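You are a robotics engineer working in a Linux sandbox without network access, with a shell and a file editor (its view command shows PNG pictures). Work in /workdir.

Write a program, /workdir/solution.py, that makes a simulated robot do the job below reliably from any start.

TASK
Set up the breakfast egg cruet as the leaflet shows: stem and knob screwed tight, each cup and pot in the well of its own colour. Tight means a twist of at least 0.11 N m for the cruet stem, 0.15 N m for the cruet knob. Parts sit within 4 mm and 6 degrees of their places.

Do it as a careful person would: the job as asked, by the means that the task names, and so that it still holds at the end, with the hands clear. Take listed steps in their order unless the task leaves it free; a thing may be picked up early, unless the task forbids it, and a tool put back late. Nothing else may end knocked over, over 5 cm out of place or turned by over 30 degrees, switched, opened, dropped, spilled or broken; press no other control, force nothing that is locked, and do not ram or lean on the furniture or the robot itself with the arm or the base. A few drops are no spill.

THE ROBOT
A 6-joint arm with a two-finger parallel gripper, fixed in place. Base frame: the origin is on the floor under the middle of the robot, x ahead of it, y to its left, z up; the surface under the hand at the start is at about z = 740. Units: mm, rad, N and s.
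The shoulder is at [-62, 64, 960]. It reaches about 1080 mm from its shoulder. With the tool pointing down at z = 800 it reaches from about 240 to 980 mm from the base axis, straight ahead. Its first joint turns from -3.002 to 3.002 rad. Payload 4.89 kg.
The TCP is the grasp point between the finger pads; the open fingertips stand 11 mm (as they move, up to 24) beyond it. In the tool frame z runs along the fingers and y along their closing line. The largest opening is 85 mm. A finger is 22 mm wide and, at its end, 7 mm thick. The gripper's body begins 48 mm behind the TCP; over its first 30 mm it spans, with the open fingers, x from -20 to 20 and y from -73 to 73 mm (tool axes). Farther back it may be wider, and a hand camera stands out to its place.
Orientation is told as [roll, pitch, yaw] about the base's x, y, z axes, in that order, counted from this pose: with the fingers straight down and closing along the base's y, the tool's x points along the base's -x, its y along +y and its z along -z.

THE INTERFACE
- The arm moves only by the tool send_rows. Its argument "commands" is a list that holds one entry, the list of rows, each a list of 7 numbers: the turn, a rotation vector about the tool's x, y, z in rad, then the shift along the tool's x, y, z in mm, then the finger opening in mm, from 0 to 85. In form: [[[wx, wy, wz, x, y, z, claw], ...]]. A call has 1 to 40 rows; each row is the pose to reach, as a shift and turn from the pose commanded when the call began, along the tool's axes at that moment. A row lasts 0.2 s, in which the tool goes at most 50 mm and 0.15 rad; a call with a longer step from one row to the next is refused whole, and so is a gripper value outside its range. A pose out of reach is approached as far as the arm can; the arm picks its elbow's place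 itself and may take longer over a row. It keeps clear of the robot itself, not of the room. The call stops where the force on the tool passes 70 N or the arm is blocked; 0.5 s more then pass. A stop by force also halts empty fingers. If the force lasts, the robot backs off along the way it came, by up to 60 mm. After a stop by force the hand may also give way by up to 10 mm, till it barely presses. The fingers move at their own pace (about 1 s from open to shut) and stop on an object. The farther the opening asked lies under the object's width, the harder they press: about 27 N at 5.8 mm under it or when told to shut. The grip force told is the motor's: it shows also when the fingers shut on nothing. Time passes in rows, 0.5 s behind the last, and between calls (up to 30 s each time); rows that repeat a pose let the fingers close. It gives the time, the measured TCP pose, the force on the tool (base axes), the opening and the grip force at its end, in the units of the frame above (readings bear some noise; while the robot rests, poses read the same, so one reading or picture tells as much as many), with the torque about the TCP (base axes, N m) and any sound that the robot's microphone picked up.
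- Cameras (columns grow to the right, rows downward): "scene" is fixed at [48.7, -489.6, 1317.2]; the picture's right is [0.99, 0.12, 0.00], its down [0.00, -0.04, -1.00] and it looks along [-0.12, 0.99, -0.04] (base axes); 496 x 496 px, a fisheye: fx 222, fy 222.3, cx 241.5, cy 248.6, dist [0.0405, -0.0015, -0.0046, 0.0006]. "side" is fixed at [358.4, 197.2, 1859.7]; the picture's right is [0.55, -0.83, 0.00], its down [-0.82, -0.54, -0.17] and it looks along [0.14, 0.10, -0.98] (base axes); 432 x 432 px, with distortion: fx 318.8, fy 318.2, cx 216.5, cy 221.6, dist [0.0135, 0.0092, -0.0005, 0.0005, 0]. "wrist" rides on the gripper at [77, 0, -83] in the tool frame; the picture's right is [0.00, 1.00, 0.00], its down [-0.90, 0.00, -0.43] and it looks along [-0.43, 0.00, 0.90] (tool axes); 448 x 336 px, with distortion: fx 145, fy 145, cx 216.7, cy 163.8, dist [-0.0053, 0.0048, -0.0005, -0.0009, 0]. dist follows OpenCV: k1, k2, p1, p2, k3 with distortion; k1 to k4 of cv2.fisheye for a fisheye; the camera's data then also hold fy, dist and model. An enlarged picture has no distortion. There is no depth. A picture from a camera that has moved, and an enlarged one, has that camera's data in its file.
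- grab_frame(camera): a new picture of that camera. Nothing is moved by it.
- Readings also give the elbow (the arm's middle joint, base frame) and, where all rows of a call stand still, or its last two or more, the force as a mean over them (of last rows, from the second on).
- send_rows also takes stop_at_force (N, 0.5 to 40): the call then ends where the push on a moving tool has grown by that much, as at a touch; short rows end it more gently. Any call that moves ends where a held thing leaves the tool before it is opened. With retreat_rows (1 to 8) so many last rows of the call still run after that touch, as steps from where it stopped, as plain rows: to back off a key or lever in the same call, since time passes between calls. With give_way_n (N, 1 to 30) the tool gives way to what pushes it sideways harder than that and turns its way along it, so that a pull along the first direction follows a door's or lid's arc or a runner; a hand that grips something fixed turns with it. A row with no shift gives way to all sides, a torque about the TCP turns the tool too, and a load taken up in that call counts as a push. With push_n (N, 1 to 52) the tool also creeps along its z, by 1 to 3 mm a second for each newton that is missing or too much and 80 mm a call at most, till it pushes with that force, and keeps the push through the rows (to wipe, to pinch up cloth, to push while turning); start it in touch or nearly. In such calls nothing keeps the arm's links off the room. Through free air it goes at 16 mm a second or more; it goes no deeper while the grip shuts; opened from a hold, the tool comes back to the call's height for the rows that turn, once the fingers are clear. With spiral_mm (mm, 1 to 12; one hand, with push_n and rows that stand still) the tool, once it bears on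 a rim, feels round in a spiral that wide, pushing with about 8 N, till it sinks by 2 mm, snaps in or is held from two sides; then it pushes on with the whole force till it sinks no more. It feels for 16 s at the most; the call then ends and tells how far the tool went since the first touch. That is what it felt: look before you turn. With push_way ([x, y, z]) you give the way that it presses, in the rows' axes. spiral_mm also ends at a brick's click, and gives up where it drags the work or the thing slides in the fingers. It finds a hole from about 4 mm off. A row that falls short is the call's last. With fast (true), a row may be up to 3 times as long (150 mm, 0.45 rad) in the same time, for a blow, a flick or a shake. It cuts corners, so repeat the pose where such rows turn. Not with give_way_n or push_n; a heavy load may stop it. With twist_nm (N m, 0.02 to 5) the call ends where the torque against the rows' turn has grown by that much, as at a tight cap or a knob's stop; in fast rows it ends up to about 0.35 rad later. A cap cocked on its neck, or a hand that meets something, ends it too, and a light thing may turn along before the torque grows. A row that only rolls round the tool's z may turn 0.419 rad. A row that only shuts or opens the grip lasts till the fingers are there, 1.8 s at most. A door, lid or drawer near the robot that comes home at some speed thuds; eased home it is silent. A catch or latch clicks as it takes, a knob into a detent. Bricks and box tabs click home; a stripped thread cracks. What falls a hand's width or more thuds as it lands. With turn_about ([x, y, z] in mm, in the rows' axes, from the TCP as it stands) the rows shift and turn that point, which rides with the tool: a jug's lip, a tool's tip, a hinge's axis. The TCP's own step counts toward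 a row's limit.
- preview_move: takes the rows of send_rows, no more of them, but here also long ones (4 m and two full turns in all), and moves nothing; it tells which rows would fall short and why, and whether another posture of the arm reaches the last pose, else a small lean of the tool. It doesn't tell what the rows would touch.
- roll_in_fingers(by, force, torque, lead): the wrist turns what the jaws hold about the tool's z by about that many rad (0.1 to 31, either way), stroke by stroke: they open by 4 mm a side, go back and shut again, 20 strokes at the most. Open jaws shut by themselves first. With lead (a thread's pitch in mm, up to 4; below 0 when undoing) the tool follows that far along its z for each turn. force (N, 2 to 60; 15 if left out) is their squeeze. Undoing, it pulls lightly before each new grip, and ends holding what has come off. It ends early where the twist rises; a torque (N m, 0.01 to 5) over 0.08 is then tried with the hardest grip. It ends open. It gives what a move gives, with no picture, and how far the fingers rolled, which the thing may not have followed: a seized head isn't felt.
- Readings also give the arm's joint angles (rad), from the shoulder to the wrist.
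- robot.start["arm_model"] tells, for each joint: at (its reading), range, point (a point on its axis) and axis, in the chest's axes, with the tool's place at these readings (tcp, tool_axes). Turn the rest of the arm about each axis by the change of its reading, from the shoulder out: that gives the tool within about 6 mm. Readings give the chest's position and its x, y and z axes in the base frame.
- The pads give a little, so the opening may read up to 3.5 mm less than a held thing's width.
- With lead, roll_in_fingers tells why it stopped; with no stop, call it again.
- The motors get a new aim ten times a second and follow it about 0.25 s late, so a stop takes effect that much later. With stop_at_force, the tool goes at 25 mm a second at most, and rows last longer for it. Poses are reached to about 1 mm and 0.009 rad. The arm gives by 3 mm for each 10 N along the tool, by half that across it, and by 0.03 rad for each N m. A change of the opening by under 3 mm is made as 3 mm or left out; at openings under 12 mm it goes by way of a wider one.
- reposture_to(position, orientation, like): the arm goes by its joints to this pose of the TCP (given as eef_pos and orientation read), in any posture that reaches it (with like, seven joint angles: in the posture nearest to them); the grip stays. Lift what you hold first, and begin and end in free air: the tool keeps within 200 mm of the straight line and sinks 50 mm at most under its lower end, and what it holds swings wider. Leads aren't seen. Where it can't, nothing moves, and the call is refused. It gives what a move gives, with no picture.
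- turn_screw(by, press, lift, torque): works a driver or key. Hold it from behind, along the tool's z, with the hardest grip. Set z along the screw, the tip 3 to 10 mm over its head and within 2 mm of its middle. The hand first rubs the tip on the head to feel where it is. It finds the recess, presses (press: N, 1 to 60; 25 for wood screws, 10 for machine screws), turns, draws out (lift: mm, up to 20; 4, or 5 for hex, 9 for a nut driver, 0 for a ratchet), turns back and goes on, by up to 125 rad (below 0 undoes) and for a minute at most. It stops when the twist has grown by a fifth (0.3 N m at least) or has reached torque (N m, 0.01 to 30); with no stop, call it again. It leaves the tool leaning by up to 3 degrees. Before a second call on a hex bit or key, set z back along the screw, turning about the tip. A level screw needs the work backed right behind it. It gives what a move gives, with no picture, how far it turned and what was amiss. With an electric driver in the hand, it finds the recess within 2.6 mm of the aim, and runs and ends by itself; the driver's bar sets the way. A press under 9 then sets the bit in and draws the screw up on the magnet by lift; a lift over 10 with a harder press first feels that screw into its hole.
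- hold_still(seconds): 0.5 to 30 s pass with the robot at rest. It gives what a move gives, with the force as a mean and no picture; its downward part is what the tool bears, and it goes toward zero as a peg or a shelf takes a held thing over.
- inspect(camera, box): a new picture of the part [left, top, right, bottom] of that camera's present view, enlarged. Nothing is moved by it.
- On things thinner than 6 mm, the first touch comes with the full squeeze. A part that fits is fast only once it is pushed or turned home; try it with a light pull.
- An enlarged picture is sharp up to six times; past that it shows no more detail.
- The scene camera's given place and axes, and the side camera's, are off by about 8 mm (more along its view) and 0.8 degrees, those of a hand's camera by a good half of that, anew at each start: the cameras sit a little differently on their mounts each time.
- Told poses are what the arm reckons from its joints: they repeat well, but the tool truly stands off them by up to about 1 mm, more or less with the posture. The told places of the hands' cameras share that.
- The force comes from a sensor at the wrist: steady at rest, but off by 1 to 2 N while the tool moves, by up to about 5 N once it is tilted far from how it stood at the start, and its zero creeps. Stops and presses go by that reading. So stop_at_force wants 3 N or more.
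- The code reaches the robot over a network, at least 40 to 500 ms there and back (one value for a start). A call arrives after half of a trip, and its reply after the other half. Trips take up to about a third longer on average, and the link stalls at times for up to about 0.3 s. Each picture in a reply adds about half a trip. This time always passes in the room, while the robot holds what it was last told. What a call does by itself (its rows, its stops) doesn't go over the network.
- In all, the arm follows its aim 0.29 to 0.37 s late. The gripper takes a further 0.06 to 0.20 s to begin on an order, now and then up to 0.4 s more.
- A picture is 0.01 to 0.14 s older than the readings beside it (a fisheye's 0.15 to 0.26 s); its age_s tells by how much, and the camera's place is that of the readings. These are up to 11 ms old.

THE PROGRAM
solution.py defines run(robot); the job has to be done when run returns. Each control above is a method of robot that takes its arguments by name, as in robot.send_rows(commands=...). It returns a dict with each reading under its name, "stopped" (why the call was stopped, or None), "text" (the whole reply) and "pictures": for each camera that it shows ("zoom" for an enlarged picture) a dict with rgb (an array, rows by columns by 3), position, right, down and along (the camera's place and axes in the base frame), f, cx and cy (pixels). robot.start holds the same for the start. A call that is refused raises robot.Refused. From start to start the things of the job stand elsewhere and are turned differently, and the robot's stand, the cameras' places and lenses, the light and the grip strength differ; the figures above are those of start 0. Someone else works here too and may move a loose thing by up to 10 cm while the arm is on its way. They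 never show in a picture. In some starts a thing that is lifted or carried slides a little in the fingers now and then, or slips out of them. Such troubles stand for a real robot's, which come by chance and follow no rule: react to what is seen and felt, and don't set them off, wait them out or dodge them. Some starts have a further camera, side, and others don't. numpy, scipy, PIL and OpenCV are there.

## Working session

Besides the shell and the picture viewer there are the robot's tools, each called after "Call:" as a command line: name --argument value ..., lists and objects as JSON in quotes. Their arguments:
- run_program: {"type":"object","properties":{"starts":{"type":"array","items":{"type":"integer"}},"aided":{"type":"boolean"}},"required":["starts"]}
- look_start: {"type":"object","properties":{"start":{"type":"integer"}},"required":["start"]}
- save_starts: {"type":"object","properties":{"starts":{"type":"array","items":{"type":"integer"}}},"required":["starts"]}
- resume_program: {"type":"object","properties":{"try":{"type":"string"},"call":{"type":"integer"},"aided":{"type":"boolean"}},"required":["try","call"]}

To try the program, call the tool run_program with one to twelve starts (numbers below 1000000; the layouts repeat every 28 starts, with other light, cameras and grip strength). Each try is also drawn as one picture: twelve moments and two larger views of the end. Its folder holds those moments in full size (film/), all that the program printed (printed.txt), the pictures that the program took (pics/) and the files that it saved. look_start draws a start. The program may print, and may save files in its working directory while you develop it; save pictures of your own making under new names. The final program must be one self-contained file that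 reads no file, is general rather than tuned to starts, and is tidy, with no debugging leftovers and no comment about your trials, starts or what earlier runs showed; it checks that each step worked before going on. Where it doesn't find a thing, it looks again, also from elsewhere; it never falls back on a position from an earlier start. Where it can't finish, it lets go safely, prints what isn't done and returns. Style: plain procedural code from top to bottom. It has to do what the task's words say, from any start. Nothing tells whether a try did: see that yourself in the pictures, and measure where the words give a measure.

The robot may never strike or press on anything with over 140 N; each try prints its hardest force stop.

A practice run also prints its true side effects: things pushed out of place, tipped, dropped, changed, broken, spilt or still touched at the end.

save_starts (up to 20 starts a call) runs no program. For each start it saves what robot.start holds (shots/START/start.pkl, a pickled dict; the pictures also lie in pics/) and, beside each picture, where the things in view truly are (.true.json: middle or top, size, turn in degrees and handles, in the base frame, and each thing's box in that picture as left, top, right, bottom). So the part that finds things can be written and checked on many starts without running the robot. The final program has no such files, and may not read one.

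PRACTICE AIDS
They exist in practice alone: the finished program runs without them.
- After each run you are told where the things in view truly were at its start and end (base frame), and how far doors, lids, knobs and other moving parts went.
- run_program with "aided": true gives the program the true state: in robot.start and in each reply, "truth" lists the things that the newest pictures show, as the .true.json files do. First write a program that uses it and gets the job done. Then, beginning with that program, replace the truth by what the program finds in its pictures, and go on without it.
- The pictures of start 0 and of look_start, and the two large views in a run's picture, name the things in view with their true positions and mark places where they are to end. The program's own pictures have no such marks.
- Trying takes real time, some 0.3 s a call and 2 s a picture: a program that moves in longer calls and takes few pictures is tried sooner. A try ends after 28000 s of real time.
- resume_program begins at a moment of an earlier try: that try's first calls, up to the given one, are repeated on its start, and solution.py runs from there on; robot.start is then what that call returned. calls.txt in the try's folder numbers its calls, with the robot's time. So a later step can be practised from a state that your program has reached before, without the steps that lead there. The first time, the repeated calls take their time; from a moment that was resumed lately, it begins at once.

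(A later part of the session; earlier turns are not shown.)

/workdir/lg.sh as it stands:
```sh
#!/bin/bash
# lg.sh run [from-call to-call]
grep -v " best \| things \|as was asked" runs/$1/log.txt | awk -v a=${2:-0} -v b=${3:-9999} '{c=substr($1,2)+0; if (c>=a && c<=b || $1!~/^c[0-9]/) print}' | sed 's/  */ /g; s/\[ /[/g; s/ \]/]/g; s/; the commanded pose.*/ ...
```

Call:
run_program --starts '[127,134,135,136,137,138,139,140,141,142,143,144]' --aided true

```text
start 127: the program ran to its end; ended at 1311 s after 468 calls; force stops 0; side effects: none; picture: runs/029_start127/film.png
truly, at the start (base frame, mm): cruet base middle [518.0, 309.0, 755.0], turned -42.0 degrees; spoon ring middle [954.0, 105.0, 750.0], turned 45.0 degrees; red egg cup middle [333.0, 411.0, 763.0], turned -89.0 degrees; boiled egg middle [685.0, 474.0, 768.0], turned 174.0 degrees; egg spoon middle [323.0, 665.0, 812.0], turned -39.0 degrees; yellow egg cup middle [247.0, 517.0, 763.0], turned -68.0 degrees; boiled egg middle [701.0, 118.0, 768.0], turned -147.0 degrees; egg spoon middle [365.0, 631.0, 812.0], turned -39.0 degrees; green egg cup middle [522.0, 510.0, 763.0], turned 12.0 degrees; boiled egg middle [780.0, 347.0, 768.0], turned -75.0 degrees; egg spoon middle [407.0, 598.0, 812.0], turned -39.0 degrees; blue egg cup middle [242.0, 718.0, 763.0], turned 111.0 degrees; boiled egg middle [851.0, 280.0, 768.0], turned 74.0 degrees; egg spoon middle [449.0, 564.0, 812.0], turned -39.0 degrees; salt pot middle [110.0, 584.0, 770.0], turned -143.0 degrees; pepper pot middle [412.0, 788.0, 770.0], turned -18.0 degrees
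truly, at the end (base frame, mm): cruet base middle [517.0, 311.0, 755.0], turned -42.0 degrees; spoon ring middle [516.0, 311.0, 858.0], turned 47.0 degrees; red egg cup middle [440.0, 313.0, 773.0], turned -104.0 degrees; boiled egg middle [594.0, 312.0, 804.0], turned -52.0 degrees; egg spoon middle [490.0, 334.0, 844.0], turned -132.0 degrees; yellow egg cup middle [527.0, 235.0, 773.0], turned -45.0 degrees; boiled egg middle [440.0, 314.0, 804.0], turned -179.0 degrees; egg spoon middle [539.0, 335.0, 844.0], turned 138.0 degrees; green egg cup middle [507.0, 387.0, 773.0], turned -48.0 degrees; boiled egg middle [527.0, 236.0, 804.0], turned -7.0 degrees; egg spoon middle [493.0, 285.0, 844.0], turned -41.0 degrees; blue egg cup middle [594.0, 311.0, 773.0], turned 179.0 degrees; boiled egg middle [508.0, 387.0, 804.0], turned -1.0 degrees; egg spoon middle [541.0, 287.0, 844.0], turned 49.0 degrees; salt pot middle [430.0, 388.0, 780.0], turned 172.0 degrees; pepper pot middle [603.0, 234.0, 780.0], turned -69.0 degrees
The cruet is set up.

start 134: the program ran to its end; ended at 1179 s after 477 calls; force stops 0; side effects: none; picture: runs/029_start134/film.png
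truly, at the start (base frame, mm): cruet base middle [640.0, 271.0, 755.0], turned -136.0 degrees; spoon ring middle [1020.0, 286.0, 750.0], turned -39.0 degrees; red egg cup middle [625.0, 474.0, 763.0], turned -114.0 degrees; boiled egg middle [1000.0, 33.0, 768.0], turned -89.0 degrees; egg spoon middle [391.0, 698.0, 812.0], turned -42.0 degrees; yellow egg cup middle [334.0, 564.0, 763.0], turned -58.0 degrees; boiled egg middle [833.0, 24.0, 768.0], turned 120.0 degrees; egg spoon middle [432.0, 663.0, 812.0], turned -42.0 degrees; green egg cup middle [770.0, 489.0, 763.0], turned -63.0 degrees; boiled egg middle [846.0, 398.0, 768.0], turned -64.0 degrees; egg spoon middle [472.0, 627.0, 812.0], turned -42.0 degrees; blue egg cup middle [436.0, 380.0, 763.0], turned 8.0 degrees; boiled egg middle [685.0, 61.0, 768.0], turned -60.0 degrees; egg spoon middle [513.0, 591.0, 812.0], turned -42.0 degrees; salt pot middle [525.0, 721.0, 770.0], turned 129.0 degrees; pepper pot middle [312.0, 408.0, 770.0], turned 166.0 degrees
truly, at the end (base frame, mm): cruet base middle [640.0, 270.0, 755.0], turned -136.0 degrees; spoon ring middle [640.0, 270.0, 858.0], turned -47.0 degrees; red egg cup middle [646.0, 345.0, 773.0], turned 141.0 degrees; boiled egg middle [646.0, 345.0, 804.0], turned -154.0 degrees; egg spoon middle [665.0, 293.0, 844.0], turned 134.0 degrees; yellow egg cup middle [564.0, 266.0, 773.0], turned -96.0 degrees; boiled egg middle [715.0, 274.0, 804.0], turned -59.0 degrees; egg spoon middle [616.0, 295.0, 844.0], turned -136.0 degrees; green egg cup middle [716.0, 275.0, 773.0], turned 80.0 degrees; boiled egg middle [564.0, 267.0, 804.0], turned -55.0 degrees; egg spoon middle [614.0, 246.0, 844.0], turned -44.0 degrees; blue egg cup middle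 [633.0, 194.0, 773.0], turned 44.0 degrees; boiled egg middle [632.0, 193.0, 804.0], turned 17.0 degrees; egg spoon middle [663.0, 245.0, 844.0], turned 45.0 degrees; salt pot middle [723.0, 350.0, 780.0], turned 129.0 degrees; pepper pot middle [556.0, 189.0, 780.0], turned 128.0 degrees
The cruet is set up.

start 135: the program ran to its end; ended at 1330 s after 533 calls; force stops 0; side effects: none; picture: runs/029_start135/film.png
truly, at the start (base frame, mm): cruet base middle [472.0, 325.0, 755.0], turned 65.0 degrees; spoon ring middle [781.0, 374.0, 750.0], turned -48.0 degrees; red egg cup middle [392.0, 499.0, 763.0], turned -78.0 degrees; boiled egg middle [885.0, 35.0, 768.0], turned 6.0 degrees; egg spoon middle [416.0, 743.0, 812.0], turned -45.0 degrees; yellow egg cup middle [308.0, 759.0, 763.0], turned -49.0 degrees; boiled egg middle [652.0, 189.0, 768.0], turned -14.0 degrees; egg spoon middle [454.0, 705.0, 812.0], turned -45.0 degrees; green egg cup middle [680.0, 428.0, 763.0], turned 30.0 degrees; boiled egg middle [685.0, 47.0, 768.0], turned -56.0 degrees; egg spoon middle [492.0, 666.0, 812.0], turned -45.0 degrees; blue egg cup middle [620.0, 545.0, 763.0], turned 71.0 degrees; boiled egg middle [959.0, 231.0, 768.0], turned 120.0 degrees; egg spoon middle [530.0, 628.0, 812.0], turned -45.0 degrees; salt pot middle [278.0, 508.0, 770.0], turned -122.0 degrees; pepper pot middle [572.0, 765.0, 770.0], turned -121.0 degrees
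truly, at the end (base frame, mm): cruet base middle [472.0, 325.0, 755.0], turned 65.0 degrees; spoon ring middle [472.0, 325.0, 858.0], turned -26.0 degrees; red egg cup middle [494.0, 252.0, 773.0], turned -41.0 degrees; boiled egg middle [541.0, 357.0, 804.0], turned -155.0 degrees; egg spoon middle [487.0, 356.0, 844.0], turned 155.0 degrees; yellow egg cup middle [542.0, 357.0, 773.0], turned 79.0 degrees; boiled egg middle [451.0, 398.0, 804.0], turned -110.0 degrees; egg spoon middle [440.0, 340.0, 844.0], turned -115.0 degrees; green egg cup middle [403.0, 293.0, 773.0], turned 30.0 degrees; boiled egg middle [404.0, 294.0, 804.0], turned -38.0 degrees; egg spoon middle [456.0, 295.0, 844.0], turned -25.0 degrees; blue egg cup middle [451.0, 398.0, 773.0], turned -19.0 degrees; boiled egg middle [495.0, 252.0, 804.0], turned -169.0 degrees; egg spoon middle [503.0, 311.0, 844.0], turned 65.0 degrees; salt pot middle [423.0, 220.0, 780.0], turned -150.0 degrees; pepper pot middle [522.0, 430.0, 780.0], turned -128.0 degrees
Trouble with the white pot: it slipped out of the fingers.
The cruet is set up.

start 136: the program ran to its end; ended at 1974 s after 710 calls; force stops 0; side effects: none; picture: runs/029_start136/film.png
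truly, at the start (base frame, mm): cruet base middle [583.0, 280.0, 755.0], turned 42.0 degrees; spoon ring middle [1005.0, 345.0, 750.0], turned 96.0 degrees; red egg cup middle [693.0, 508.0, 763.0], turned 92.0 degrees; boiled egg middle [819.0, 332.0, 768.0], turned 174.0 degrees; egg spoon middle [470.0, 681.0, 812.0], turned -34.0 degrees; yellow egg cup middle [386.0, 424.0, 763.0], turned -81.0 degrees; boiled egg middle [1019.0, 107.0, 768.0], turned -126.0 degrees; egg spoon middle [515.0, 651.0, 812.0], turned -34.0 degrees; green egg cup middle [425.0, 791.0, 763.0], turned -179.0 degrees; boiled egg middle [737.0, 230.0, 768.0], turned -83.0 degrees; egg spoon middle [560.0, 620.0, 812.0], turned -34.0 degrees; blue egg cup middle [539.0, 443.0, 763.0], turned 131.0 degrees; boiled egg middle [746.0, 431.0, 768.0], turned -99.0 degrees; egg spoon middle [605.0, 590.0, 812.0], turned -34.0 degrees; salt pot middle [377.0, 692.0, 770.0], turned 46.0 degrees; pepper pot middle [461.0, 538.0, 770.0], turned 134.0 degrees
truly, at the end (base frame, mm): cruet base middle [582.0, 279.0, 755.0], turned 42.0 degrees; spoon ring middle [583.0, 279.0, 858.0], turned 135.0 degrees; red egg cup middle [573.0, 204.0, 773.0], turned 80.0 degrees; boiled egg middle [506.0, 277.0, 804.0], turned 175.0 degrees; egg spoon middle [606.0, 302.0, 844.0], turned 132.0 degrees; yellow egg cup middle [659.0, 282.0, 773.0], turned 39.0 degrees; boiled egg middle [659.0, 280.0, 804.0], turned 29.0 degrees; egg spoon middle [558.0, 302.0, 844.0], turned -137.0 degrees; green egg cup middle [506.0, 278.0, 773.0], turned 135.0 degrees; boiled egg middle [573.0, 204.0, 804.0], turned -23.0 degrees; egg spoon middle [559.0, 255.0, 844.0], turned -47.0 degrees; blue egg cup middle [592.0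, 354.0, 773.0], turned -72.0 degrees; boiled egg middle [592.0, 355.0, 804.0], turned 156.0 degrees; egg spoon middle [606.0, 255.0, 844.0], turned 43.0 degrees; salt pot middle [495.0, 201.0, 780.0], turned 16.0 degrees; pepper pot middle [669.0, 358.0, 780.0], turned 111.0 degrees
Trouble with the blue cup: it slipped out of the fingers.
The cruet is set up.

start 137: the program ran to its end; ended at 1243 s after 507 calls; force stops 0; side effects: none; picture: runs/029_start137/film.png
truly, at the start (base frame, mm): cruet base middle [524.0, 282.0, 755.0], turned -134.0 degrees; spoon ring middle [1002.0, -77.0, 750.0], turned -74.0 degrees; red egg cup middle [560.0, 653.0, 763.0], turned -72.0 degrees; boiled egg middle [849.0, 203.0, 768.0], turned 129.0 degrees; egg spoon middle [427.0, 641.0, 812.0], turned -45.0 degrees; yellow egg cup middle [285.0, 582.0, 763.0], turned 26.0 degrees; boiled egg middle [688.0, 196.0, 768.0], turned -68.0 degrees; egg spoon middle [465.0, 603.0, 812.0], turned -45.0 degrees; green egg cup middle [402.0, 492.0, 763.0], turned 43.0 degrees; boiled egg middle [582.0, 122.0, 768.0], turned -2.0 degrees; egg spoon middle [503.0, 564.0, 812.0], turned -45.0 degrees; blue egg cup middle [310.0, 302.0, 763.0], turned 36.0 degrees; boiled egg middle [966.0, 118.0, 768.0], turned 11.0 degrees; egg spoon middle [541.0, 526.0, 812.0], turned -45.0 degrees; salt pot middle [368.0, 367.0, 770.0], turned -37.0 degrees; pepper pot middle [254.0, 514.0, 770.0], turned -135.0 degrees
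truly, at the end (base frame, mm): cruet base middle [523.0, 282.0, 755.0], turned -135.0 degrees; spoon ring middle [523.0, 283.0, 858.0], turned -45.0 degrees; red egg cup middle [527.0, 357.0, 773.0], turned -147.0 degrees; boiled egg middle [599.0, 290.0, 804.0], turned -73.0 degrees; egg spoon middle [546.0, 306.0, 844.0], turned 135.0 degrees; yellow egg cup middle [447.0, 276.0, 773.0], turned -11.0 degrees; boiled egg middle [517.0, 207.0, 804.0], turned -7.0 degrees; egg spoon middle [499.0, 307.0, 844.0], turned -134.0 degrees; green egg cup middle [599.0, 289.0, 773.0], turned 163.0 degrees; boiled egg middle [448.0, 276.0, 804.0], turned 20.0 degrees; egg spoon middle [499.0, 259.0, 844.0], turned -44.0 degrees; blue egg cup middle [518.0, 207.0, 773.0], turned 74.0 degrees; boiled egg middle [527.0, 357.0, 804.0], turned -60.0 degrees; egg spoon middle [548.0, 258.0, 844.0], turned 46.0 degrees; salt pot middle [604.0, 364.0, 780.0], turned -52.0 degrees; pepper pot middle [440.0, 200.0, 780.0], turned 180.0 degrees
Trouble with the ring: it slipped out of the fingers.
Trouble with the ring: it slipped out of the fingers.
The cruet is set up.

start 138: the program ran to its end; ended at 1691 s after 584 calls; force stops 0; side effects: none; picture: runs/029_start138/film.png
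truly, at the start (base frame, mm): cruet base middle [466.0, 216.0, 755.0], turned -141.0 degrees; spoon ring middle [829.0, 271.0, 750.0], turned -147.0 degrees; red egg cup middle [175.0, 340.0, 763.0], turned -53.0 degrees; boiled egg middle [649.0, 339.0, 768.0], turned 10.0 degrees; egg spoon middle [263.0, 722.0, 812.0], turned -44.0 degrees; yellow egg cup middle [437.0, 776.0, 763.0], turned 2.0 degrees; boiled egg middle [732.0, -15.0, 768.0], turned -151.0 degrees; egg spoon middle [302.0, 685.0, 812.0], turned -44.0 degrees; green egg cup middle [444.0, 474.0, 763.0], turned -89.0 degrees; boiled egg middle [907.0, 31.0, 768.0], turned -179.0 degrees; egg spoon middle [340.0, 647.0, 812.0], turned -44.0 degrees; blue egg cup middle [219.0, 633.0, 763.0], turned -33.0 degrees; boiled egg middle [577.0, 67.0, 768.0], turned 60.0 degrees; egg spoon middle [379.0, 610.0, 812.0], turned -44.0 degrees; salt pot middle [356.0, 434.0, 770.0], turned 69.0 degrees; pepper pot middle [614.0, 492.0, 770.0], turned -15.0 degrees
truly, at the end (base frame, mm): cruet base middle [466.0, 217.0, 755.0], turned -141.0 degrees; spoon ring middle [466.0, 217.0, 858.0], turned -141.0 degrees; red egg cup middle [480.0, 293.0, 773.0], turned 172.0 degrees; boiled egg middle [451.0, 143.0, 804.0], turned 54.0 degrees; egg spoon middle [493.0, 238.0, 844.0], turned 128.0 degrees; yellow egg cup middle [391.0, 220.0, 773.0], turned -36.0 degrees; boiled egg middle [544.0, 216.0, 804.0], turned 22.0 degrees; egg spoon middle [445.0, 244.0, 844.0], turned -142.0 degrees; green egg cup middle [543.0, 215.0, 773.0], turned 30.0 degrees; boiled egg middle [480.0, 293.0, 804.0], turned -40.0 degrees; egg spoon middle [440.0, 195.0, 844.0], turned -50.0 degrees; blue egg cup middle [452.0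, 143.0, 773.0], turned -40.0 degrees; boiled egg middle [391.0, 220.0, 804.0], turned 86.0 degrees; egg spoon middle [487.0, 191.0, 844.0], turned 39.0 degrees; salt pot middle [557.0, 290.0, 780.0], turned 47.0 degrees; pepper pot middle [376.0, 144.0, 780.0], turned -45.0 degrees
The cruet is set up.

start 139: the program ran to its end; ended at 1511 s after 581 calls; force stops 0; side effects: none; picture: runs/029_start139/film.png
truly, at the start (base frame, mm): cruet base middle [512.0, 326.0, 755.0], turned -148.0 degrees; spoon ring middle [873.0, 365.0, 750.0], turned -49.0 degrees; red egg cup middle [345.0, 496.0, 763.0], turned -12.0 degrees; boiled egg middle [932.0, 144.0, 768.0], turned 60.0 degrees; egg spoon middle [447.0, 744.0, 812.0], turned -40.0 degrees; yellow egg cup middle [297.0, 714.0, 763.0], turned -168.0 degrees; boiled egg middle [980.0, 314.0, 768.0], turned -36.0 degrees; egg spoon middle [488.0, 709.0, 812.0], turned -40.0 degrees; green egg cup middle [439.0, 538.0, 763.0], turned 91.0 degrees; boiled egg middle [960.0, 416.0, 768.0], turned 0.0 degrees; egg spoon middle [530.0, 675.0, 812.0], turned -40.0 degrees; blue egg cup middle [311.0, 848.0, 763.0], turned 50.0 degrees; boiled egg middle [755.0, 22.0, 768.0], turned 157.0 degrees; egg spoon middle [572.0, 640.0, 812.0], turned -40.0 degrees; salt pot middle [214.0, 659.0, 770.0], turned -71.0 degrees; pepper pot middle [381.0, 645.0, 770.0], turned 26.0 degrees
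truly, at the end (base frame, mm): cruet base middle [512.0, 324.0, 755.0], turned -147.0 degrees; spoon ring middle [512.0, 324.0, 858.0], turned -58.0 degrees; red egg cup middle [533.0, 397.0, 773.0], turned -139.0 degrees; boiled egg middle [437.0, 336.0, 804.0], turned 68.0 degrees; egg spoon middle [541.0, 342.0, 844.0], turned 123.0 degrees; yellow egg cup middle [437.0, 335.0, 773.0], turned 147.0 degrees; boiled egg middle [588.0, 313.0, 804.0], turned 105.0 degrees; egg spoon middle [493.0, 353.0, 844.0], turned -148.0 degrees; green egg cup middle [588.0, 313.0, 773.0], turned -160.0 degrees; boiled egg middle [532.0, 397.0, 804.0], turned -112.0 degrees; egg spoon middle [484.0, 306.0, 844.0], turned -57.0 degrees; blue egg cup middle [490.0, 251.0, 773.0], turned 33.0 degrees; boiled egg middle [490.0, 251.0, 804.0], turned -105.0 degrees; egg spoon middle [530.0, 295.0, 844.0], turned 33.0 degrees; salt pot middle [610.0, 386.0, 780.0], turned -18.0 degrees; pepper pot middle [413.0, 261.0, 780.0], turned -4.0 degrees
Trouble with the white pot: it slipped out of the fingers.
Trouble with the white pot: it slipped out of the fingers.
Trouble with the white pot: it slipped out of the fingers.
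The cruet is set up.

start 140: the program ran to its end; ended at 1089 s after 446 calls; force stops 0; side effects: none; picture: runs/029_start140/film.png
truly, at the start (base frame, mm): cruet base middle [450.0, 327.0, 755.0], turned -53.0 degrees; spoon ring middle [890.0, 212.0, 750.0], turned 164.0 degrees; red egg cup middle [243.0, 508.0, 763.0], turned 47.0 degrees; boiled egg middle [734.0, -16.0, 768.0], turned 37.0 degrees; egg spoon middle [373.0, 724.0, 812.0], turned -68.0 degrees; yellow egg cup middle [288.0, 794.0, 763.0], turned 148.0 degrees; boiled egg middle [671.0, 343.0, 768.0], turned -127.0 degrees; egg spoon middle [393.0, 674.0, 812.0], turned -68.0 degrees; green egg cup middle [294.0, 597.0, 763.0], turned 51.0 degrees; boiled egg middle [574.0, 124.0, 768.0], turned -102.0 degrees; egg spoon middle [413.0, 624.0, 812.0], turned -68.0 degrees; blue egg cup middle [614.0, 424.0, 763.0], turned -117.0 degrees; boiled egg middle [852.0, 46.0, 768.0], turned 40.0 degrees; egg spoon middle [434.0, 574.0, 812.0], turned -68.0 degrees; salt pot middle [156.0, 474.0, 770.0], turned 99.0 degrees; pepper pot middle [527.0, 780.0, 770.0], turned -124.0 degrees
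truly, at the end (base frame, mm): cruet base middle [450.0, 326.0, 755.0], turned -53.0 degrees; spoon ring middle [451.0, 327.0, 858.0], turned -143.0 degrees; red egg cup middle [376.0, 343.0, 773.0], turned 1.0 degrees; boiled egg middle [376.0, 344.0, 804.0], turned 58.0 degrees; egg spoon middle [423.0, 306.0, 844.0], turned -53.0 degrees; yellow egg cup middle [445.0, 250.0, 773.0], turned 148.0 degrees; boiled egg middle [525.0, 311.0, 804.0], turned 9.0 degrees; egg spoon middle [478.0, 347.0, 844.0], turned 127.0 degrees; green egg cup middle [456.0, 403.0, 773.0], turned -84.0 degrees; boiled egg middle [445.0, 250.0, 804.0], turned -36.0 degrees; egg spoon middle [429.0, 354.0, 844.0], turned -143.0 degrees; blue egg cup middle [525.0, 310.0, 773.0], turned -5.0 degrees; boiled egg middle [456.0, 402.0, 804.0], turned -30.0 degrees; egg spoon middle [471.0, 299.0, 844.0], turned 38.0 degrees; salt pot middle [380.0, 418.0, 780.0], turned 99.0 degrees; pepper pot middle [519.0, 233.0, 780.0], turned -169.0 degrees
The cruet is set up.

start 141: the program ran to its end; ended at 1147 s after 457 calls; force stops 0; side effects: none; picture: runs/029_start141/film.png
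truly, at the start (base frame, mm): cruet base middle [537.0, 265.0, 755.0], turned -44.0 degrees; spoon ring middle [878.0, 195.0, 750.0], turned -51.0 degrees; red egg cup middle [532.0, 536.0, 763.0], turned -130.0 degrees; boiled egg middle [751.0, 286.0, 768.0], turned 144.0 degrees; egg spoon middle [350.0, 714.0, 812.0], turned -63.0 degrees; yellow egg cup middle [321.0, 431.0, 763.0], turned 179.0 degrees; boiled egg middle [817.0, 17.0, 768.0], turned 132.0 degrees; egg spoon middle [375.0, 666.0, 812.0], turned -63.0 degrees; green egg cup middle [439.0, 446.0, 763.0], turned -74.0 degrees; boiled egg middle [941.0, 131.0, 768.0], turned -48.0 degrees; egg spoon middle [399.0, 618.0, 812.0], turned -63.0 degrees; blue egg cup middle [706.0, 372.0, 763.0], turned -114.0 degrees; boiled egg middle [977.0, 55.0, 768.0], turned -59.0 degrees; egg spoon middle [424.0, 570.0, 812.0], turned -63.0 degrees; salt pot middle [161.0, 420.0, 770.0], turned -130.0 degrees; pepper pot middle [229.0, 551.0, 770.0], turned 145.0 degrees
truly, at the end (base frame, mm): cruet base middle [537.0, 266.0, 755.0], turned -45.0 degrees; spoon ring middle [537.0, 266.0, 858.0], turned -46.0 degrees; red egg cup middle [461.0, 271.0, 773.0], turned -152.0 degrees; boiled egg middle [530.0, 342.0, 804.0], turned 63.0 degrees; egg spoon middle [513.0, 290.0, 844.0], turned -135.0 degrees; yellow egg cup middle [543.0, 190.0, 773.0], turned -151.0 degrees; boiled egg middle [613.0, 262.0, 804.0], turned -68.0 degrees; egg spoon middle [561.0, 289.0, 844.0], turned 135.0 degrees; green egg cup middle [531.0, 342.0, 773.0], turned -179.0 degrees; boiled egg middle [461.0, 271.0, 804.0], turned -31.0 degrees; egg spoon middle [512.0, 242.0, 844.0], turned -45.0 degrees; blue egg cup middle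 [613.0, 261.0, 773.0], turned 21.0 degrees; boiled egg middle [544.0, 190.0, 804.0], turned 25.0 degrees; egg spoon middle [561.0, 242.0, 844.0], turned 46.0 degrees; salt pot middle [454.0, 347.0, 780.0], turned -168.0 degrees; pepper pot middle [619.0, 184.0, 780.0], turned 92.0 degrees
The cruet is set up.

start 142: the program ran to its end; ended at 1287 s after 512 calls; force stops 0; side effects: none; picture: runs/029_start142/film.png
truly, at the start (base frame, mm): cruet base middle [514.0, 441.0, 755.0], turned 44.0 degrees; spoon ring middle [991.0, 322.0, 750.0], turned -85.0 degrees; red egg cup middle [283.0, 366.0, 763.0], turned -157.0 degrees; boiled egg middle [820.0, 423.0, 768.0], turned -135.0 degrees; egg spoon middle [422.0, 791.0, 812.0], turned -46.0 degrees; yellow egg cup middle [371.0, 518.0, 763.0], turned 25.0 degrees; boiled egg middle [943.0, 187.0, 768.0], turned 117.0 degrees; egg spoon middle [459.0, 753.0, 812.0], turned -46.0 degrees; green egg cup middle [522.0, 854.0, 763.0], turned 32.0 degrees; boiled egg middle [582.0, 257.0, 768.0], turned -102.0 degrees; egg spoon middle [497.0, 714.0, 812.0], turned -46.0 degrees; blue egg cup middle [314.0, 620.0, 763.0], turned 21.0 degrees; boiled egg middle [910.0, 123.0, 768.0], turned 120.0 degrees; egg spoon middle [534.0, 675.0, 812.0], turned -46.0 degrees; salt pot middle [223.0, 574.0, 770.0], turned 70.0 degrees; pepper pot middle [598.0, 623.0, 770.0], turned -76.0 degrees
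truly, at the end (base frame, mm): cruet base middle [515.0, 443.0, 755.0], turned 45.0 degrees; spoon ring middle [515.0, 443.0, 858.0], turned -46.0 degrees; red egg cup middle [509.0, 367.0, 773.0], turned -127.0 degrees; boiled egg middle [440.0, 437.0, 804.0], turned -137.0 degrees; egg spoon middle [539.0, 466.0, 844.0], turned 135.0 degrees; yellow egg cup middle [591.0, 448.0, 773.0], turned 144.0 degrees; boiled egg middle [509.0, 368.0, 804.0], turned -176.0 degrees; egg spoon middle [490.0, 468.0, 844.0], turned -135.0 degrees; green egg cup middle [439.0, 438.0, 773.0], turned -36.0 degrees; boiled egg middle [521.0, 519.0, 804.0], turned 176.0 degrees; egg spoon middle [491.0, 419.0, 844.0], turned -45.0 degrees; blue egg cup middle [522.0, 519.0, 773.0], turned -108.0 degrees; boiled egg middle [590.0, 448.0, 804.0], turned -30.0 degrees; egg spoon middle [539.0, 419.0, 844.0], turned 45.0 degrees; salt pot middle [432.0, 362.0, 780.0], turned 40.0 degrees; pepper pot middle [598.0, 524.0, 780.0], turned -47.0 degrees
The cruet is set up.

start 143: the program ran to its end; ended at 1309 s after 518 calls; force stops 0; side effects: none; picture: runs/029_start143/film.png
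truly, at the start (base frame, mm): cruet base middle [490.0, 216.0, 755.0], turned -20.0 degrees; spoon ring middle [986.0, 174.0, 750.0], turned -18.0 degrees; red egg cup middle [654.0, 448.0, 763.0], turned -88.0 degrees; boiled egg middle [720.0, 400.0, 768.0], turned -75.0 degrees; egg spoon middle [450.0, 621.0, 812.0], turned -44.0 degrees; yellow egg cup middle [371.0, 419.0, 763.0], turned 122.0 degrees; boiled egg middle [721.0, 247.0, 768.0], turned 39.0 degrees; egg spoon middle [488.0, 583.0, 812.0], turned -44.0 degrees; green egg cup middle [303.0, 611.0, 763.0], turned -138.0 degrees; boiled egg middle [653.0, 50.0, 768.0], turned -67.0 degrees; egg spoon middle [527.0, 545.0, 812.0], turned -44.0 degrees; blue egg cup middle [510.0, 684.0, 763.0], turned 22.0 degrees; boiled egg middle [658.0, 299.0, 768.0], turned 146.0 degrees; egg spoon middle [565.0, 507.0, 812.0], turned -44.0 degrees; salt pot middle [402.0, 531.0, 770.0], turned 112.0 degrees; pepper pot middle [598.0, 364.0, 770.0], turned 65.0 degrees
truly, at the end (base frame, mm): cruet base middle [489.0, 214.0, 755.0], turned -20.0 degrees; spoon ring middle [488.0, 214.0, 858.0], turned -17.0 degrees; red egg cup middle [417.0, 187.0, 773.0], turned -111.0 degrees; boiled egg middle [559.0, 241.0, 804.0], turned 119.0 degrees; egg spoon middle [456.0, 224.0, 844.0], turned -109.0 degrees; yellow egg cup middle [525.0, 148.0, 773.0], turned -179.0 degrees; boiled egg middle [525.0, 149.0, 804.0], turned -136.0 degrees; egg spoon middle [499.0, 246.0, 844.0], turned 160.0 degrees; green egg cup middle [452.0, 282.0, 773.0], turned 123.0 degrees; boiled egg middle [418.0, 186.0, 804.0], turned -56.0 degrees; egg spoon middle [477.0, 181.0, 844.0], turned -20.0 degrees; blue egg cup middle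 [560.0, 241.0, 773.0], turned -127.0 degrees; boiled egg middle [451.0, 281.0, 804.0], turned 88.0 degrees; egg spoon middle [520.0, 204.0, 844.0], turned 70.0 degrees; salt pot middle [380.0, 253.0, 780.0], turned 89.0 degrees; pepper pot middle [597.0, 174.0, 780.0], turned 51.0 degrees
Trouble with the egg: it slipped out of the fingers.
The cruet is set up.

start 144: the program ran to its end; ended at 1329 s after 553 calls; force stops 0; side effects: none; picture: runs/029_start144/film.png
truly, at the start (base frame, mm): cruet base middle [504.0, 276.0, 755.0], turned -143.0 degrees; spoon ring middle [881.0, 246.0, 750.0], turned 56.0 degrees; red egg cup middle [321.0, 454.0, 763.0], turned -93.0 degrees; boiled egg middle [844.0, 153.0, 768.0], turned 132.0 degrees; egg spoon middle [336.0, 735.0, 812.0], turned -56.0 degrees; yellow egg cup middle [201.0, 523.0, 763.0], turned 57.0 degrees; boiled egg middle [520.0, 86.0, 768.0], turned 149.0 degrees; egg spoon middle [366.0, 690.0, 812.0], turned -56.0 degrees; green egg cup middle [427.0, 434.0, 763.0], turned -37.0 degrees; boiled egg middle [867.0, 27.0, 768.0], turned 33.0 degrees; egg spoon middle [397.0, 646.0, 812.0], turned -56.0 degrees; blue egg cup middle [112.0, 550.0, 763.0], turned 139.0 degrees; boiled egg middle [939.0, 147.0, 768.0], turned 139.0 degrees; egg spoon middle [427.0, 601.0, 812.0], turned -56.0 degrees; salt pot middle [549.0, 784.0, 770.0], turned 30.0 degrees; pepper pot middle [135.0, 412.0, 770.0], turned -142.0 degrees
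truly, at the end (base frame, mm): cruet base middle [505.0, 276.0, 755.0], turned -143.0 degrees; spoon ring middle [505.0, 276.0, 858.0], turned 127.0 degrees; red egg cup middle [522.0, 350.0, 773.0], turned 139.0 degrees; boiled egg middle [489.0, 202.0, 804.0], turned -166.0 degrees; egg spoon middle [532.0, 295.0, 844.0], turned 128.0 degrees; yellow egg cup middle [428.0, 280.0, 773.0], turned 12.0 degrees; boiled egg middle [428.0, 282.0, 804.0], turned 173.0 degrees; egg spoon middle [484.0, 303.0, 844.0], turned -143.0 degrees; green egg cup middle [581.0, 272.0, 773.0], turned 83.0 degrees; boiled egg middle [522.0, 350.0, 804.0], turned -40.0 degrees; egg spoon middle [478.0, 255.0, 844.0], turned -52.0 degrees; blue egg cup middle [489.0, 202.0, 773.0], turned 132.0 degrees; boiled egg middle [581.0, 272.0, 804.0], turned -67.0 degrees; egg spoon middle [526.0, 249.0, 844.0], turned 38.0 degrees; salt pot middle [598.0, 346.0, 780.0], turned -14.0 degrees; pepper pot middle [413.0, 206.0, 780.0], turned 166.0 degrees
Trouble with the ring: it slipped out of the fingers.
The cruet is set up.
```

```bash
cd /workdir; cp final_025.py solution.py; python3 score.py 029; for s in 127 134 135 136 137 138 139 140 141 142 143 144; do echo "== $s"; ./lg.sh 029_start$s | grep -E "spiral|pulled|back|STUCK|BAD|LOST|rolled|!!" | cut -c1-170 | head -24; done
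```

```text
029_start127 ok  ring1 1.0 t0 y-1 | cup4 1.7 t0 | egg4 2.7 t0 | spoon4 1.8 t0 y0,0,1,1 | pot2 1.0 t0
029_start134 ok  ring1 0.0 t0 y-1 | cup4 1.6 t0 | egg4 1.6 t0 | spoon4 1.6 t0 y0,0,2,1 | pot2 0.7 t0
029_start135 ok  ring1 0.0 t0 y-1 | cup4 1.4 t0 | egg4 2.3 t0 | spoon4 1.8 t0 y0,0,0,0 | pot2 1.0 t0
029_start136 ok  ring1 1.0 t0 y3 | cup4 1.4 t0 | egg4 1.2 t0 | spoon4 2.6 t0 y0,1,1,1 | pot2 1.6 t0
029_start137 ok  ring1 1.0 t0 y0 | cup4 2.1 t0 | egg4 2.4 t0 | spoon4 1.0 t0 y0,1,1,1 | pot2 1.0 t0
029_start138 ok  ring1 0.0 t0 y0 | cup4 1.7 t0 | egg4 2.0 t0 | spoon4 0.7 t0 y-1,-1,1,0 | pot2 0.9 t0
029_start139 ok  ring1 0.0 t0 y-1 | cup4 1.1 t0 | egg4 1.9 t0 | spoon4 0.7 t0 y0,-1,0,0 | pot2 1.7 t0
029_start140 ok  ring1 1.4 t0 y0 | cup4 1.1 t0 | egg4 2.0 t0 | spoon4 1.0 t0 y0,0,0,1 | pot2 0.9 t0
029_start141 ok  ring1 0.0 t0 y-1 | cup4 0.8 t0 | egg4 1.7 t0 | spoon4 1.0 t0 y0,0,0,1 | pot2 1.4 t0
029_start142 ok  ring1 0.0 t0 y-1 | cup4 1.4 t0 | egg4 1.5 t0 | spoon4 1.4 t0 y0,0,0,0 | pot2 1.4 t0
029_start143 ok  ring1 1.0 t0 y3 | cup4 1.6 t0 | egg4 2.3 t0 | spoon4 1.9 t0 y1,0,0,0 | pot2 1.1 t0
029_start144 BAD ring1 0.0 t0 y0 | cup4 1.2 t0 | egg4 1.1 t8 | spoon4 1.5 t0 y1,0,1,1 | pot2 0.7 t0
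== 127
c63 t166 pulled True 3.70 [0 0.8 -6.9] [0.4 0.4 2.2 0 0] None 
c64 t168 back [-0.7 0.1 1.8] [0.5 0.3 0 0 0] 
c65 t237 rolled stem [517.5 310.7 847.1 -2.2 0] [0.1 0.2 -0.8] None 
c66 t271 rolled stem [517.4 310.5 847.1 0.4 0.01] [0.2 0 -0.5] the twist at the wrist rose to the torque asked for 
c112 t382 back [-0.7 5.4 0.9] [-0.9 0.3 0.2 0 0] 
c113 t453 rolled knob [516.3 311 903.8 -2.37 0.01] [0.3 0 0] None 
c114 t520 rolled knob [516.5 311.3 901.8 -2.36 -0.01] [0.5 0.3 -0.3] None 
c115 t543 rolled knob [516.3 311.3 901.7 0.35 0] [0.3 0.7 -0.1] the twist at the wrist rose to the torque asked for 
c217 t770 BAD GRIP black pot 0.00 None 
== 134
c61 t146 spiral {} [-0.02 -0.1 4.12 0 0.01] [-1.5 -0.8 4.2] None 
c66 t161 pulled True 4.20 [-0.2 -0.6 -7.1] [-0.3 0.1 2.4 0 0] None 
c67 t163 back [-1 -0.4 1.9] [-0.3 0.2 -0.1 0 0] 
c68 t225 rolled stem [639.4 270.5 846.5 -2.49 0] [-0.1 -0.7 0] None 
c69 t258 rolled stem [639.3 270.2 846 0.33 -0.01] [1.1 -0.6 -0.9] the twist at the wrist rose to the torque asked for 
c134 t392 pulled True 6.10 [0.5 -0.8 -7.1] [0.5 -0.1 1.4 0 0] None 
c135 t394 back [0.6 -2.2 2.5] [0.6 -0.2 0 0 0] 
c136 t462 rolled knob [639.7 270.8 903.5 -2.5 0.01] [0.1 -0.6 -1.1] None 
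c137 t526 rolled knob [639.9 270.7 901.5 -2.49 0.01] [0.8 -1.1 0] None 
c138 t549 rolled knob [639.5 270.8 901.1 1.11 -0.01] [0.9 -0.5 0.3] the twist at the wrist rose to the torque asked for 
== 135
c62 t158 back [-0.6 -0.2 2.8] [-0.2 -0.1 -0.1 0 0] 
c63 t222 rolled stem [471.9 325.9 849.8 -2.14 0.01] [0.2 0 0.1] None 
c64 t257 rolled stem [471.6 325.2 849.7 0.55 0] [0.5 0 -0.1] the twist at the wrist rose to the torque asked for 
c127 t387 spiral {} [0.15 -0.03 6.28 0 0] [-1.1 -0.4 5.2] None 
c132 t403 pulled True 4.90 [0.1 0.4 -6.9] [0.1 0.2 2.7 0 0] None 
c133 t404 back [-0.3 -0.8 3] [0.1 0 -0.1 0 0] 
c134 t471 rolled knob [472 325.5 903.7 -2.31 0] [0.1 0 -0.1] None 
c135 t538 rolled knob [472.1 325.7 902.2 -2.3 0.01] [0.1 -0.1 -0.1] None 
c136 t560 rolled knob [472.2 325.6 902.5 0.45 -0.01] [0.4 -0.1 0.3] the twist at the wrist rose to the torque asked for 
c221 t745 !! send_rows stopped in row 3: the held thing left the tool
c222 t746 LOST white pot 0.00 [289.8 497.1 856.5 0.89 0] 
c222 t746 STUCK install white pot it slipped out of the fingers 
== 136
c62 t159 back [-1.3 0.1 3] [-0.1 0 -0.1 0 0] 
c63 t220 rolled stem [582.5 279 846.9 -2.29 0] [-0.4 0.7 0.2] None 
c64 t253 rolled stem [582.1 279.2 846.4 0.36 -0.01] [0 -0.1 0.8] the twist at the wrist rose to the torque asked for 
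c125 t387 back [-1.8 0.6 2.5] [0 -0.3 -0.1 0 0] 
c126 t452 rolled knob [582.8 279.5 903.9 -2.45 0.01] [-0.7 0.3 0.5] None 
c127 t516 rolled knob [582.3 279.2 901.8 -2.45 0.02] [-0.6 0.4 0.4] None 
c128 t537 rolled knob [582 279.3 902.1 0.29 -0.01] [0 0.1 -0.4] the twist at the wrist rose to the torque asked for 
c143 t568 BAD GRIP red cup 0.00 None 
c215 t741 !! send_rows stopped in row 6: the held thing left the tool
c216 t742 LOST blue cup 0.00 [544.2 436 860.3 0.37 0.08] 
c216 t742 STUCK install blue cup it slipped out of the fingers 
== 137
c63 t152 pulled True 3.80 [-0.6 0.3 -6.2] [0 -0.2 3.1 0 0] None 
c64 t154 back [-2 -0.3 3.2] [0.2 0.1 0.1 0 0] 
c65 t218 rolled stem [522.7 281.6 846.9 -2.26 0.01] [-0.6 -0.2 0.4] None 
c66 t253 rolled stem [522.7 281.8 846.4 0.39 0.01] [-0.8 -0.1 0.6] the twist at the wrist rose to the torque asked for 
c82 t286 !! send_rows stopped in row 4: the held thing left the tool
c83 t287 LOST ring 0.00 [929.8 -71.9 863.5 -0.11 0.14] 
c83 t287 STUCK install ring it slipped out of the fingers 
c112 t353 !! send_rows stopped in row 1: the held thing left the tool
c113 t354 LOST ring 0.00 [973.3 -74.6 802.8 -0.36 0.07] 
c113 t354 STUCK install ring it slipped out of the fingers 
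c171 t490 pulled True 5.90 [-0.7 0.2 -7.1] [-0.2 0.4 2.4 0 0] None 
c172 t492 back [-2.6 -0.9 3.7] [0.2 0.4 -0.2 0 0] 
c173 t556 rolled knob [522.8 282.2 903.5 -2.26 0] [-0.5 0.2 0.1] None 
c174 t619 rolled knob [522.8 282.3 901.9 -2.25 -0.01] [-0.2 -0.1 -0.3] None 
c175 t641 rolled knob [523 282.2 901.8 0.48 0.01] [-0.6 -0.1 -0.1] the twist at the wrist rose to the torque asked for 
== 138
c62 t159 pulled True 4.30 [0.3 0.1 -6.6] [0.1 0.2 3.2 0 0] None 
c63 t161 back [-1.1 -0.1 2.7] [0.1 0 -0.1 0 0] 
c64 t221 rolled stem [465.6 216.1 847.2 -2.36 0.01] [0.2 0.1 0] None 
c65 t255 rolled stem [466.5 216.7 846.6 0.33 -0.01] [-0.3 -0.2 -0.1] the twist at the wrist rose to the torque asked for 
c104 t338 spiral {} [0.19 0.02 9.56 0 0] [-1.6 -0.3 5] None 
c105 t343 !! send_rows stopped in row 8: it sank and bears again, or is held from two sides
c105 t343 spiral {'spiral_mm': 3} [0.29 0.32 6.16 0 0] [0.2 -0.5 0] stopped in row 8: it sank and bears again, or is held from two sides
c110 t358 pulled True 4.60 [0.3 0 -7.2] [-0.2 0.1 2.4 0 0] None 
c111 t360 back [-1.3 -0.9 2.5] [-0.1 -0.2 -0.1 -0.01 0] 
c112 t424 rolled knob [466.6 217.3 903.9 -2.36 -0.01] [0.4 -0.1 0.1] None 
c113 t491 rolled knob [466.3 217.3 903.6 -2.36 -0.01] [0.3 0.2 0.1] None 
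c114 t514 rolled knob [466.2 217.4 903.7 1.2 0] [0.6 0.3 0] the twist at the wrist rose to the torque asked for 
== 139
c64 t160 back [-4 1.3 0.3] [0 0 0 0 0] 
c65 t225 rolled stem [510.7 326 848.2 -2.36 0] [-0.7 0.1 0.8] None 
c66 t258 rolled stem [510.8 326.1 848.2 0.4 0] [-0.8 0.2 0.1] the twist at the wrist rose to the torque asked for 
c113 t362 pulled True 4.50 [-1.4 0.4 -6.5] [0.3 -0.6 1.8 0 0] None 
c114 t363 back [-0.2 -4.3 1.7] [0.4 -0.8 0.4 0 0] 
c118 t434 rolled knob [511.8 324.5 900.5 -2.18 0] [-0.8 0.4 0.8] None 
c119 t502 rolled knob [512.3 324.8 899.5 -2.17 0.01] [-0.6 0.3 0.5] None 
c120 t525 rolled knob [511.9 324.9 899.8 1.48 0] [-0.5 0.2 0.5] the twist at the wrist rose to the torque asked for 
c210 t718 !! send_rows stopped in row 5: the held thing left the tool
c211 t720 LOST white pot 0.00 [257.3 647.4 860.9 1.09 0] 
c211 t720 STUCK install white pot it slipped out of the fingers 
c269 t859 !! send_rows stopped in row 20: the held thing left the tool
c270 t860 LOST white pot 0.00 [268.4 603.6 860.5 0.2 -0.3] 
c270 t860 STUCK put_down white pot it slipped out of the fingers 
c287 t912 !! send_rows stopped in row 15: the held thing left the tool
c288 t913 LOST white pot 0.00 [263.3 569.9 861 0.51 -0.22] 
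c288 t913 STUCK put_down white pot it slipped out of the fingers 
== 140
c63 t148 pulled True 4.10 [0.7 -0.9 -7.1] [-1.2 -0.1 2.8 0 0] None 
c64 t150 back [-4.5 -1.8 1.4] [0 -0.6 0 0 0] 
c65 t211 rolled stem [450 326.3 847.6 -2.12 0] [0.2 -0.1 -0.1] None 
c66 t245 rolled stem [450.4 326.6 847.3 0.56 0] [0.3 -0.8 -0.3] the twist at the wrist rose to the torque asked for 
c113 t340 back [0.5 -0.3 2.6] [-0.2 0 0 0 0] 
c114 t407 rolled knob [450.5 326.6 904.2 -2.12 0.01] [0.3 -1.3 -0.5] None 
c115 t474 rolled knob [450.2 326.7 902.7 -2.11 -0.01] [-0.6 -0.4 0.2] None 
c116 t497 rolled knob [450.1 326.4 903 1.61 0.01] [-0.2 -0.7 -0.7] the twist at the wrist rose to the torque asked for 
== 141
c65 t160 pulled True 4.70 [0.2 -0.1 -6.3] [-1.1 0 3.2 0 0] None 
c66 t162 back [-0.7 -0.5 2.8] [-0.2 -0.5 -0.1 0 0] 
c67 t223 rolled stem [536.5 264.8 846.5 -2.3 0] [0.3 0 0.4] None 
c68 t257 rolled stem [536.5 265.1 845.6 0.31 0.01] [0.1 0.1 0.2] the twist at the wrist rose to the torque asked for 
c116 t358 pulled True 5.00 [-0.1 0.1 -7.3] [-0.3 0.2 3 0 0] None 
c117 t359 back [0.3 2.5 3.1] [-0.1 0.1 -0.1 -0.01 0] 
c118 t425 rolled knob [537.2 266 902.5 -2.29 0.01] [0.3 0 -0.3] None 
c119 t494 rolled knob [536.6 265.6 901.9 -2.29 0] [0.2 -0.3 0.2] None 
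c120 t517 rolled knob [536.6 265.6 901.8 1.21 0] [0.3 -0.2 0.3] the twist at the wrist rose to the torque asked for 
== 142
c62 t150 pulled True 3.30 [-0.6 0.8 -6] [0.4 0 2.8 0 0] None 
c63 t151 back [0.4 -1.6 2.7] [0.8 0 0 0 -0.01] 
c64 t216 rolled stem [514.7 441.2 847.5 -2.16 -0.01] [0.1 0.8 0.4] None 
c65 t251 rolled stem [514.8 441.4 847.6 0.62 0.01] [-0.2 0.4 0] the twist at the wrist rose to the torque asked for 
c115 t344 spiral {} [0.73 0.78 10.32 0 0] [-1.7 -2.4 4.5] None 
c116 t351 !! send_rows stopped in row 8: it sank and bears again, or is held from two sides
c116 t351 spiral {'spiral_mm': 3} [0.33 -0.12 6.52 0 0] [-0.7 -0.5 0.5] stopped in row 8: it sank and bears again, or is held from two sides
c121 t366 pulled True 4.80 [-0.2 0.5 -7.2] [-0.1 0.6 2.1 0 0] None 
c122 t368 back [-0.9 2.7 2.7] [-0.4 0.6 0 0 0] 
c123 t433 rolled knob [514.9 442.9 903.6 -2.17 0] [-0.2 0.2 -0.2] None 
c124 t501 rolled knob [514.7 442.7 901.9 -2.15 0] [-0.2 0.4 0] None 
c125 t524 rolled knob [514.7 442.7 902 0.59 0] [0.3 0.4 -0.2] the twist at the wrist rose to the torque asked for 
c276 t821 BAD GRIP egg 36.80 None 
== 143
c64 t146 pulled True 5.10 [0 1.2 -6.5] [0.1 -0.4 2.6 0 0] None 
c65 t148 back [-1.8 0.9 2.9] [0.1 -0.5 -0.2 0 0] 
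c66 t210 rolled stem [488.9 215.1 848.3 -2.54 0] [0.1 0.2 0.3] None 
c67 t244 rolled stem [489.3 215.4 847.8 0.3 -0.01] [-0.3 0.5 0.6] the twist at the wrist rose to the torque asked for 
c116 t344 back [-1 0.3 2.6] [0 -0.2 0 0 0] 
c117 t414 rolled knob [489.2 215.4 903.2 -2.37 -0.01] [-0.5 1.1 -0.5] None 
c118 t484 rolled knob [488.8 215 902.5 -2.54 -0.01] [-0.4 0.2 0.5] None 
c119 t507 rolled knob [488.8 215.2 903 1.09 0.01] [-0.9 0.1 -0.4] the twist at the wrist rose to the torque asked for 
c281 t846 !! send_rows stopped in row 7: the held thing left the tool
c282 t847 LOST egg 36.90 [770 255.4 830.5 -0.33 0.32] 
c282 t847 STUCK put_down egg it slipped out of the fingers 
== 144
c63 t154 pulled True 3.80 [0.4 -0.2 -6.9] [0.6 0.5 2.8 0 0] None 
c64 t156 back [-0.5 -0.5 1.9] [0.3 0.4 0.1 0 0] 
c65 t218 rolled stem [505 276.8 846.4 -2.25 -0.02] [0 0 -0.2] None 
c66 t253 rolled stem [504.2 276.2 846.7 0.43 0.01] [0.5 0.2 -0.3] the twist at the wrist rose to the torque asked for 
c85 t289 !! send_rows stopped in row 11: the held thing left the tool
c86 t290 LOST ring 0.00 [745.3 276.1 845 0.22 0] 
c86 t290 STUCK install ring it slipped out of the fingers 
c144 t425 pulled True 4.90 [0 0.1 -7.2] [-0.3 0.2 2.9 0 0] None 
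c145 t427 back [-2.6 -1.4 2.7] [-0.1 0.1 -0.1 0 0] 
c149 t503 rolled knob [504.4 275.5 903.3 -2.42 -0.01] [0.1 -0.3 -0.1] None 
c150 t573 rolled knob [504.8 276 902.5 -2.41 0] [-0.2 -0.1 -0.4] None 
c151 t595 rolled knob [504.7 276.1 902.9 0.45 0.01] [-0.5 0.3 0.1] the twist at the wrist rose to the torque asked for 
```

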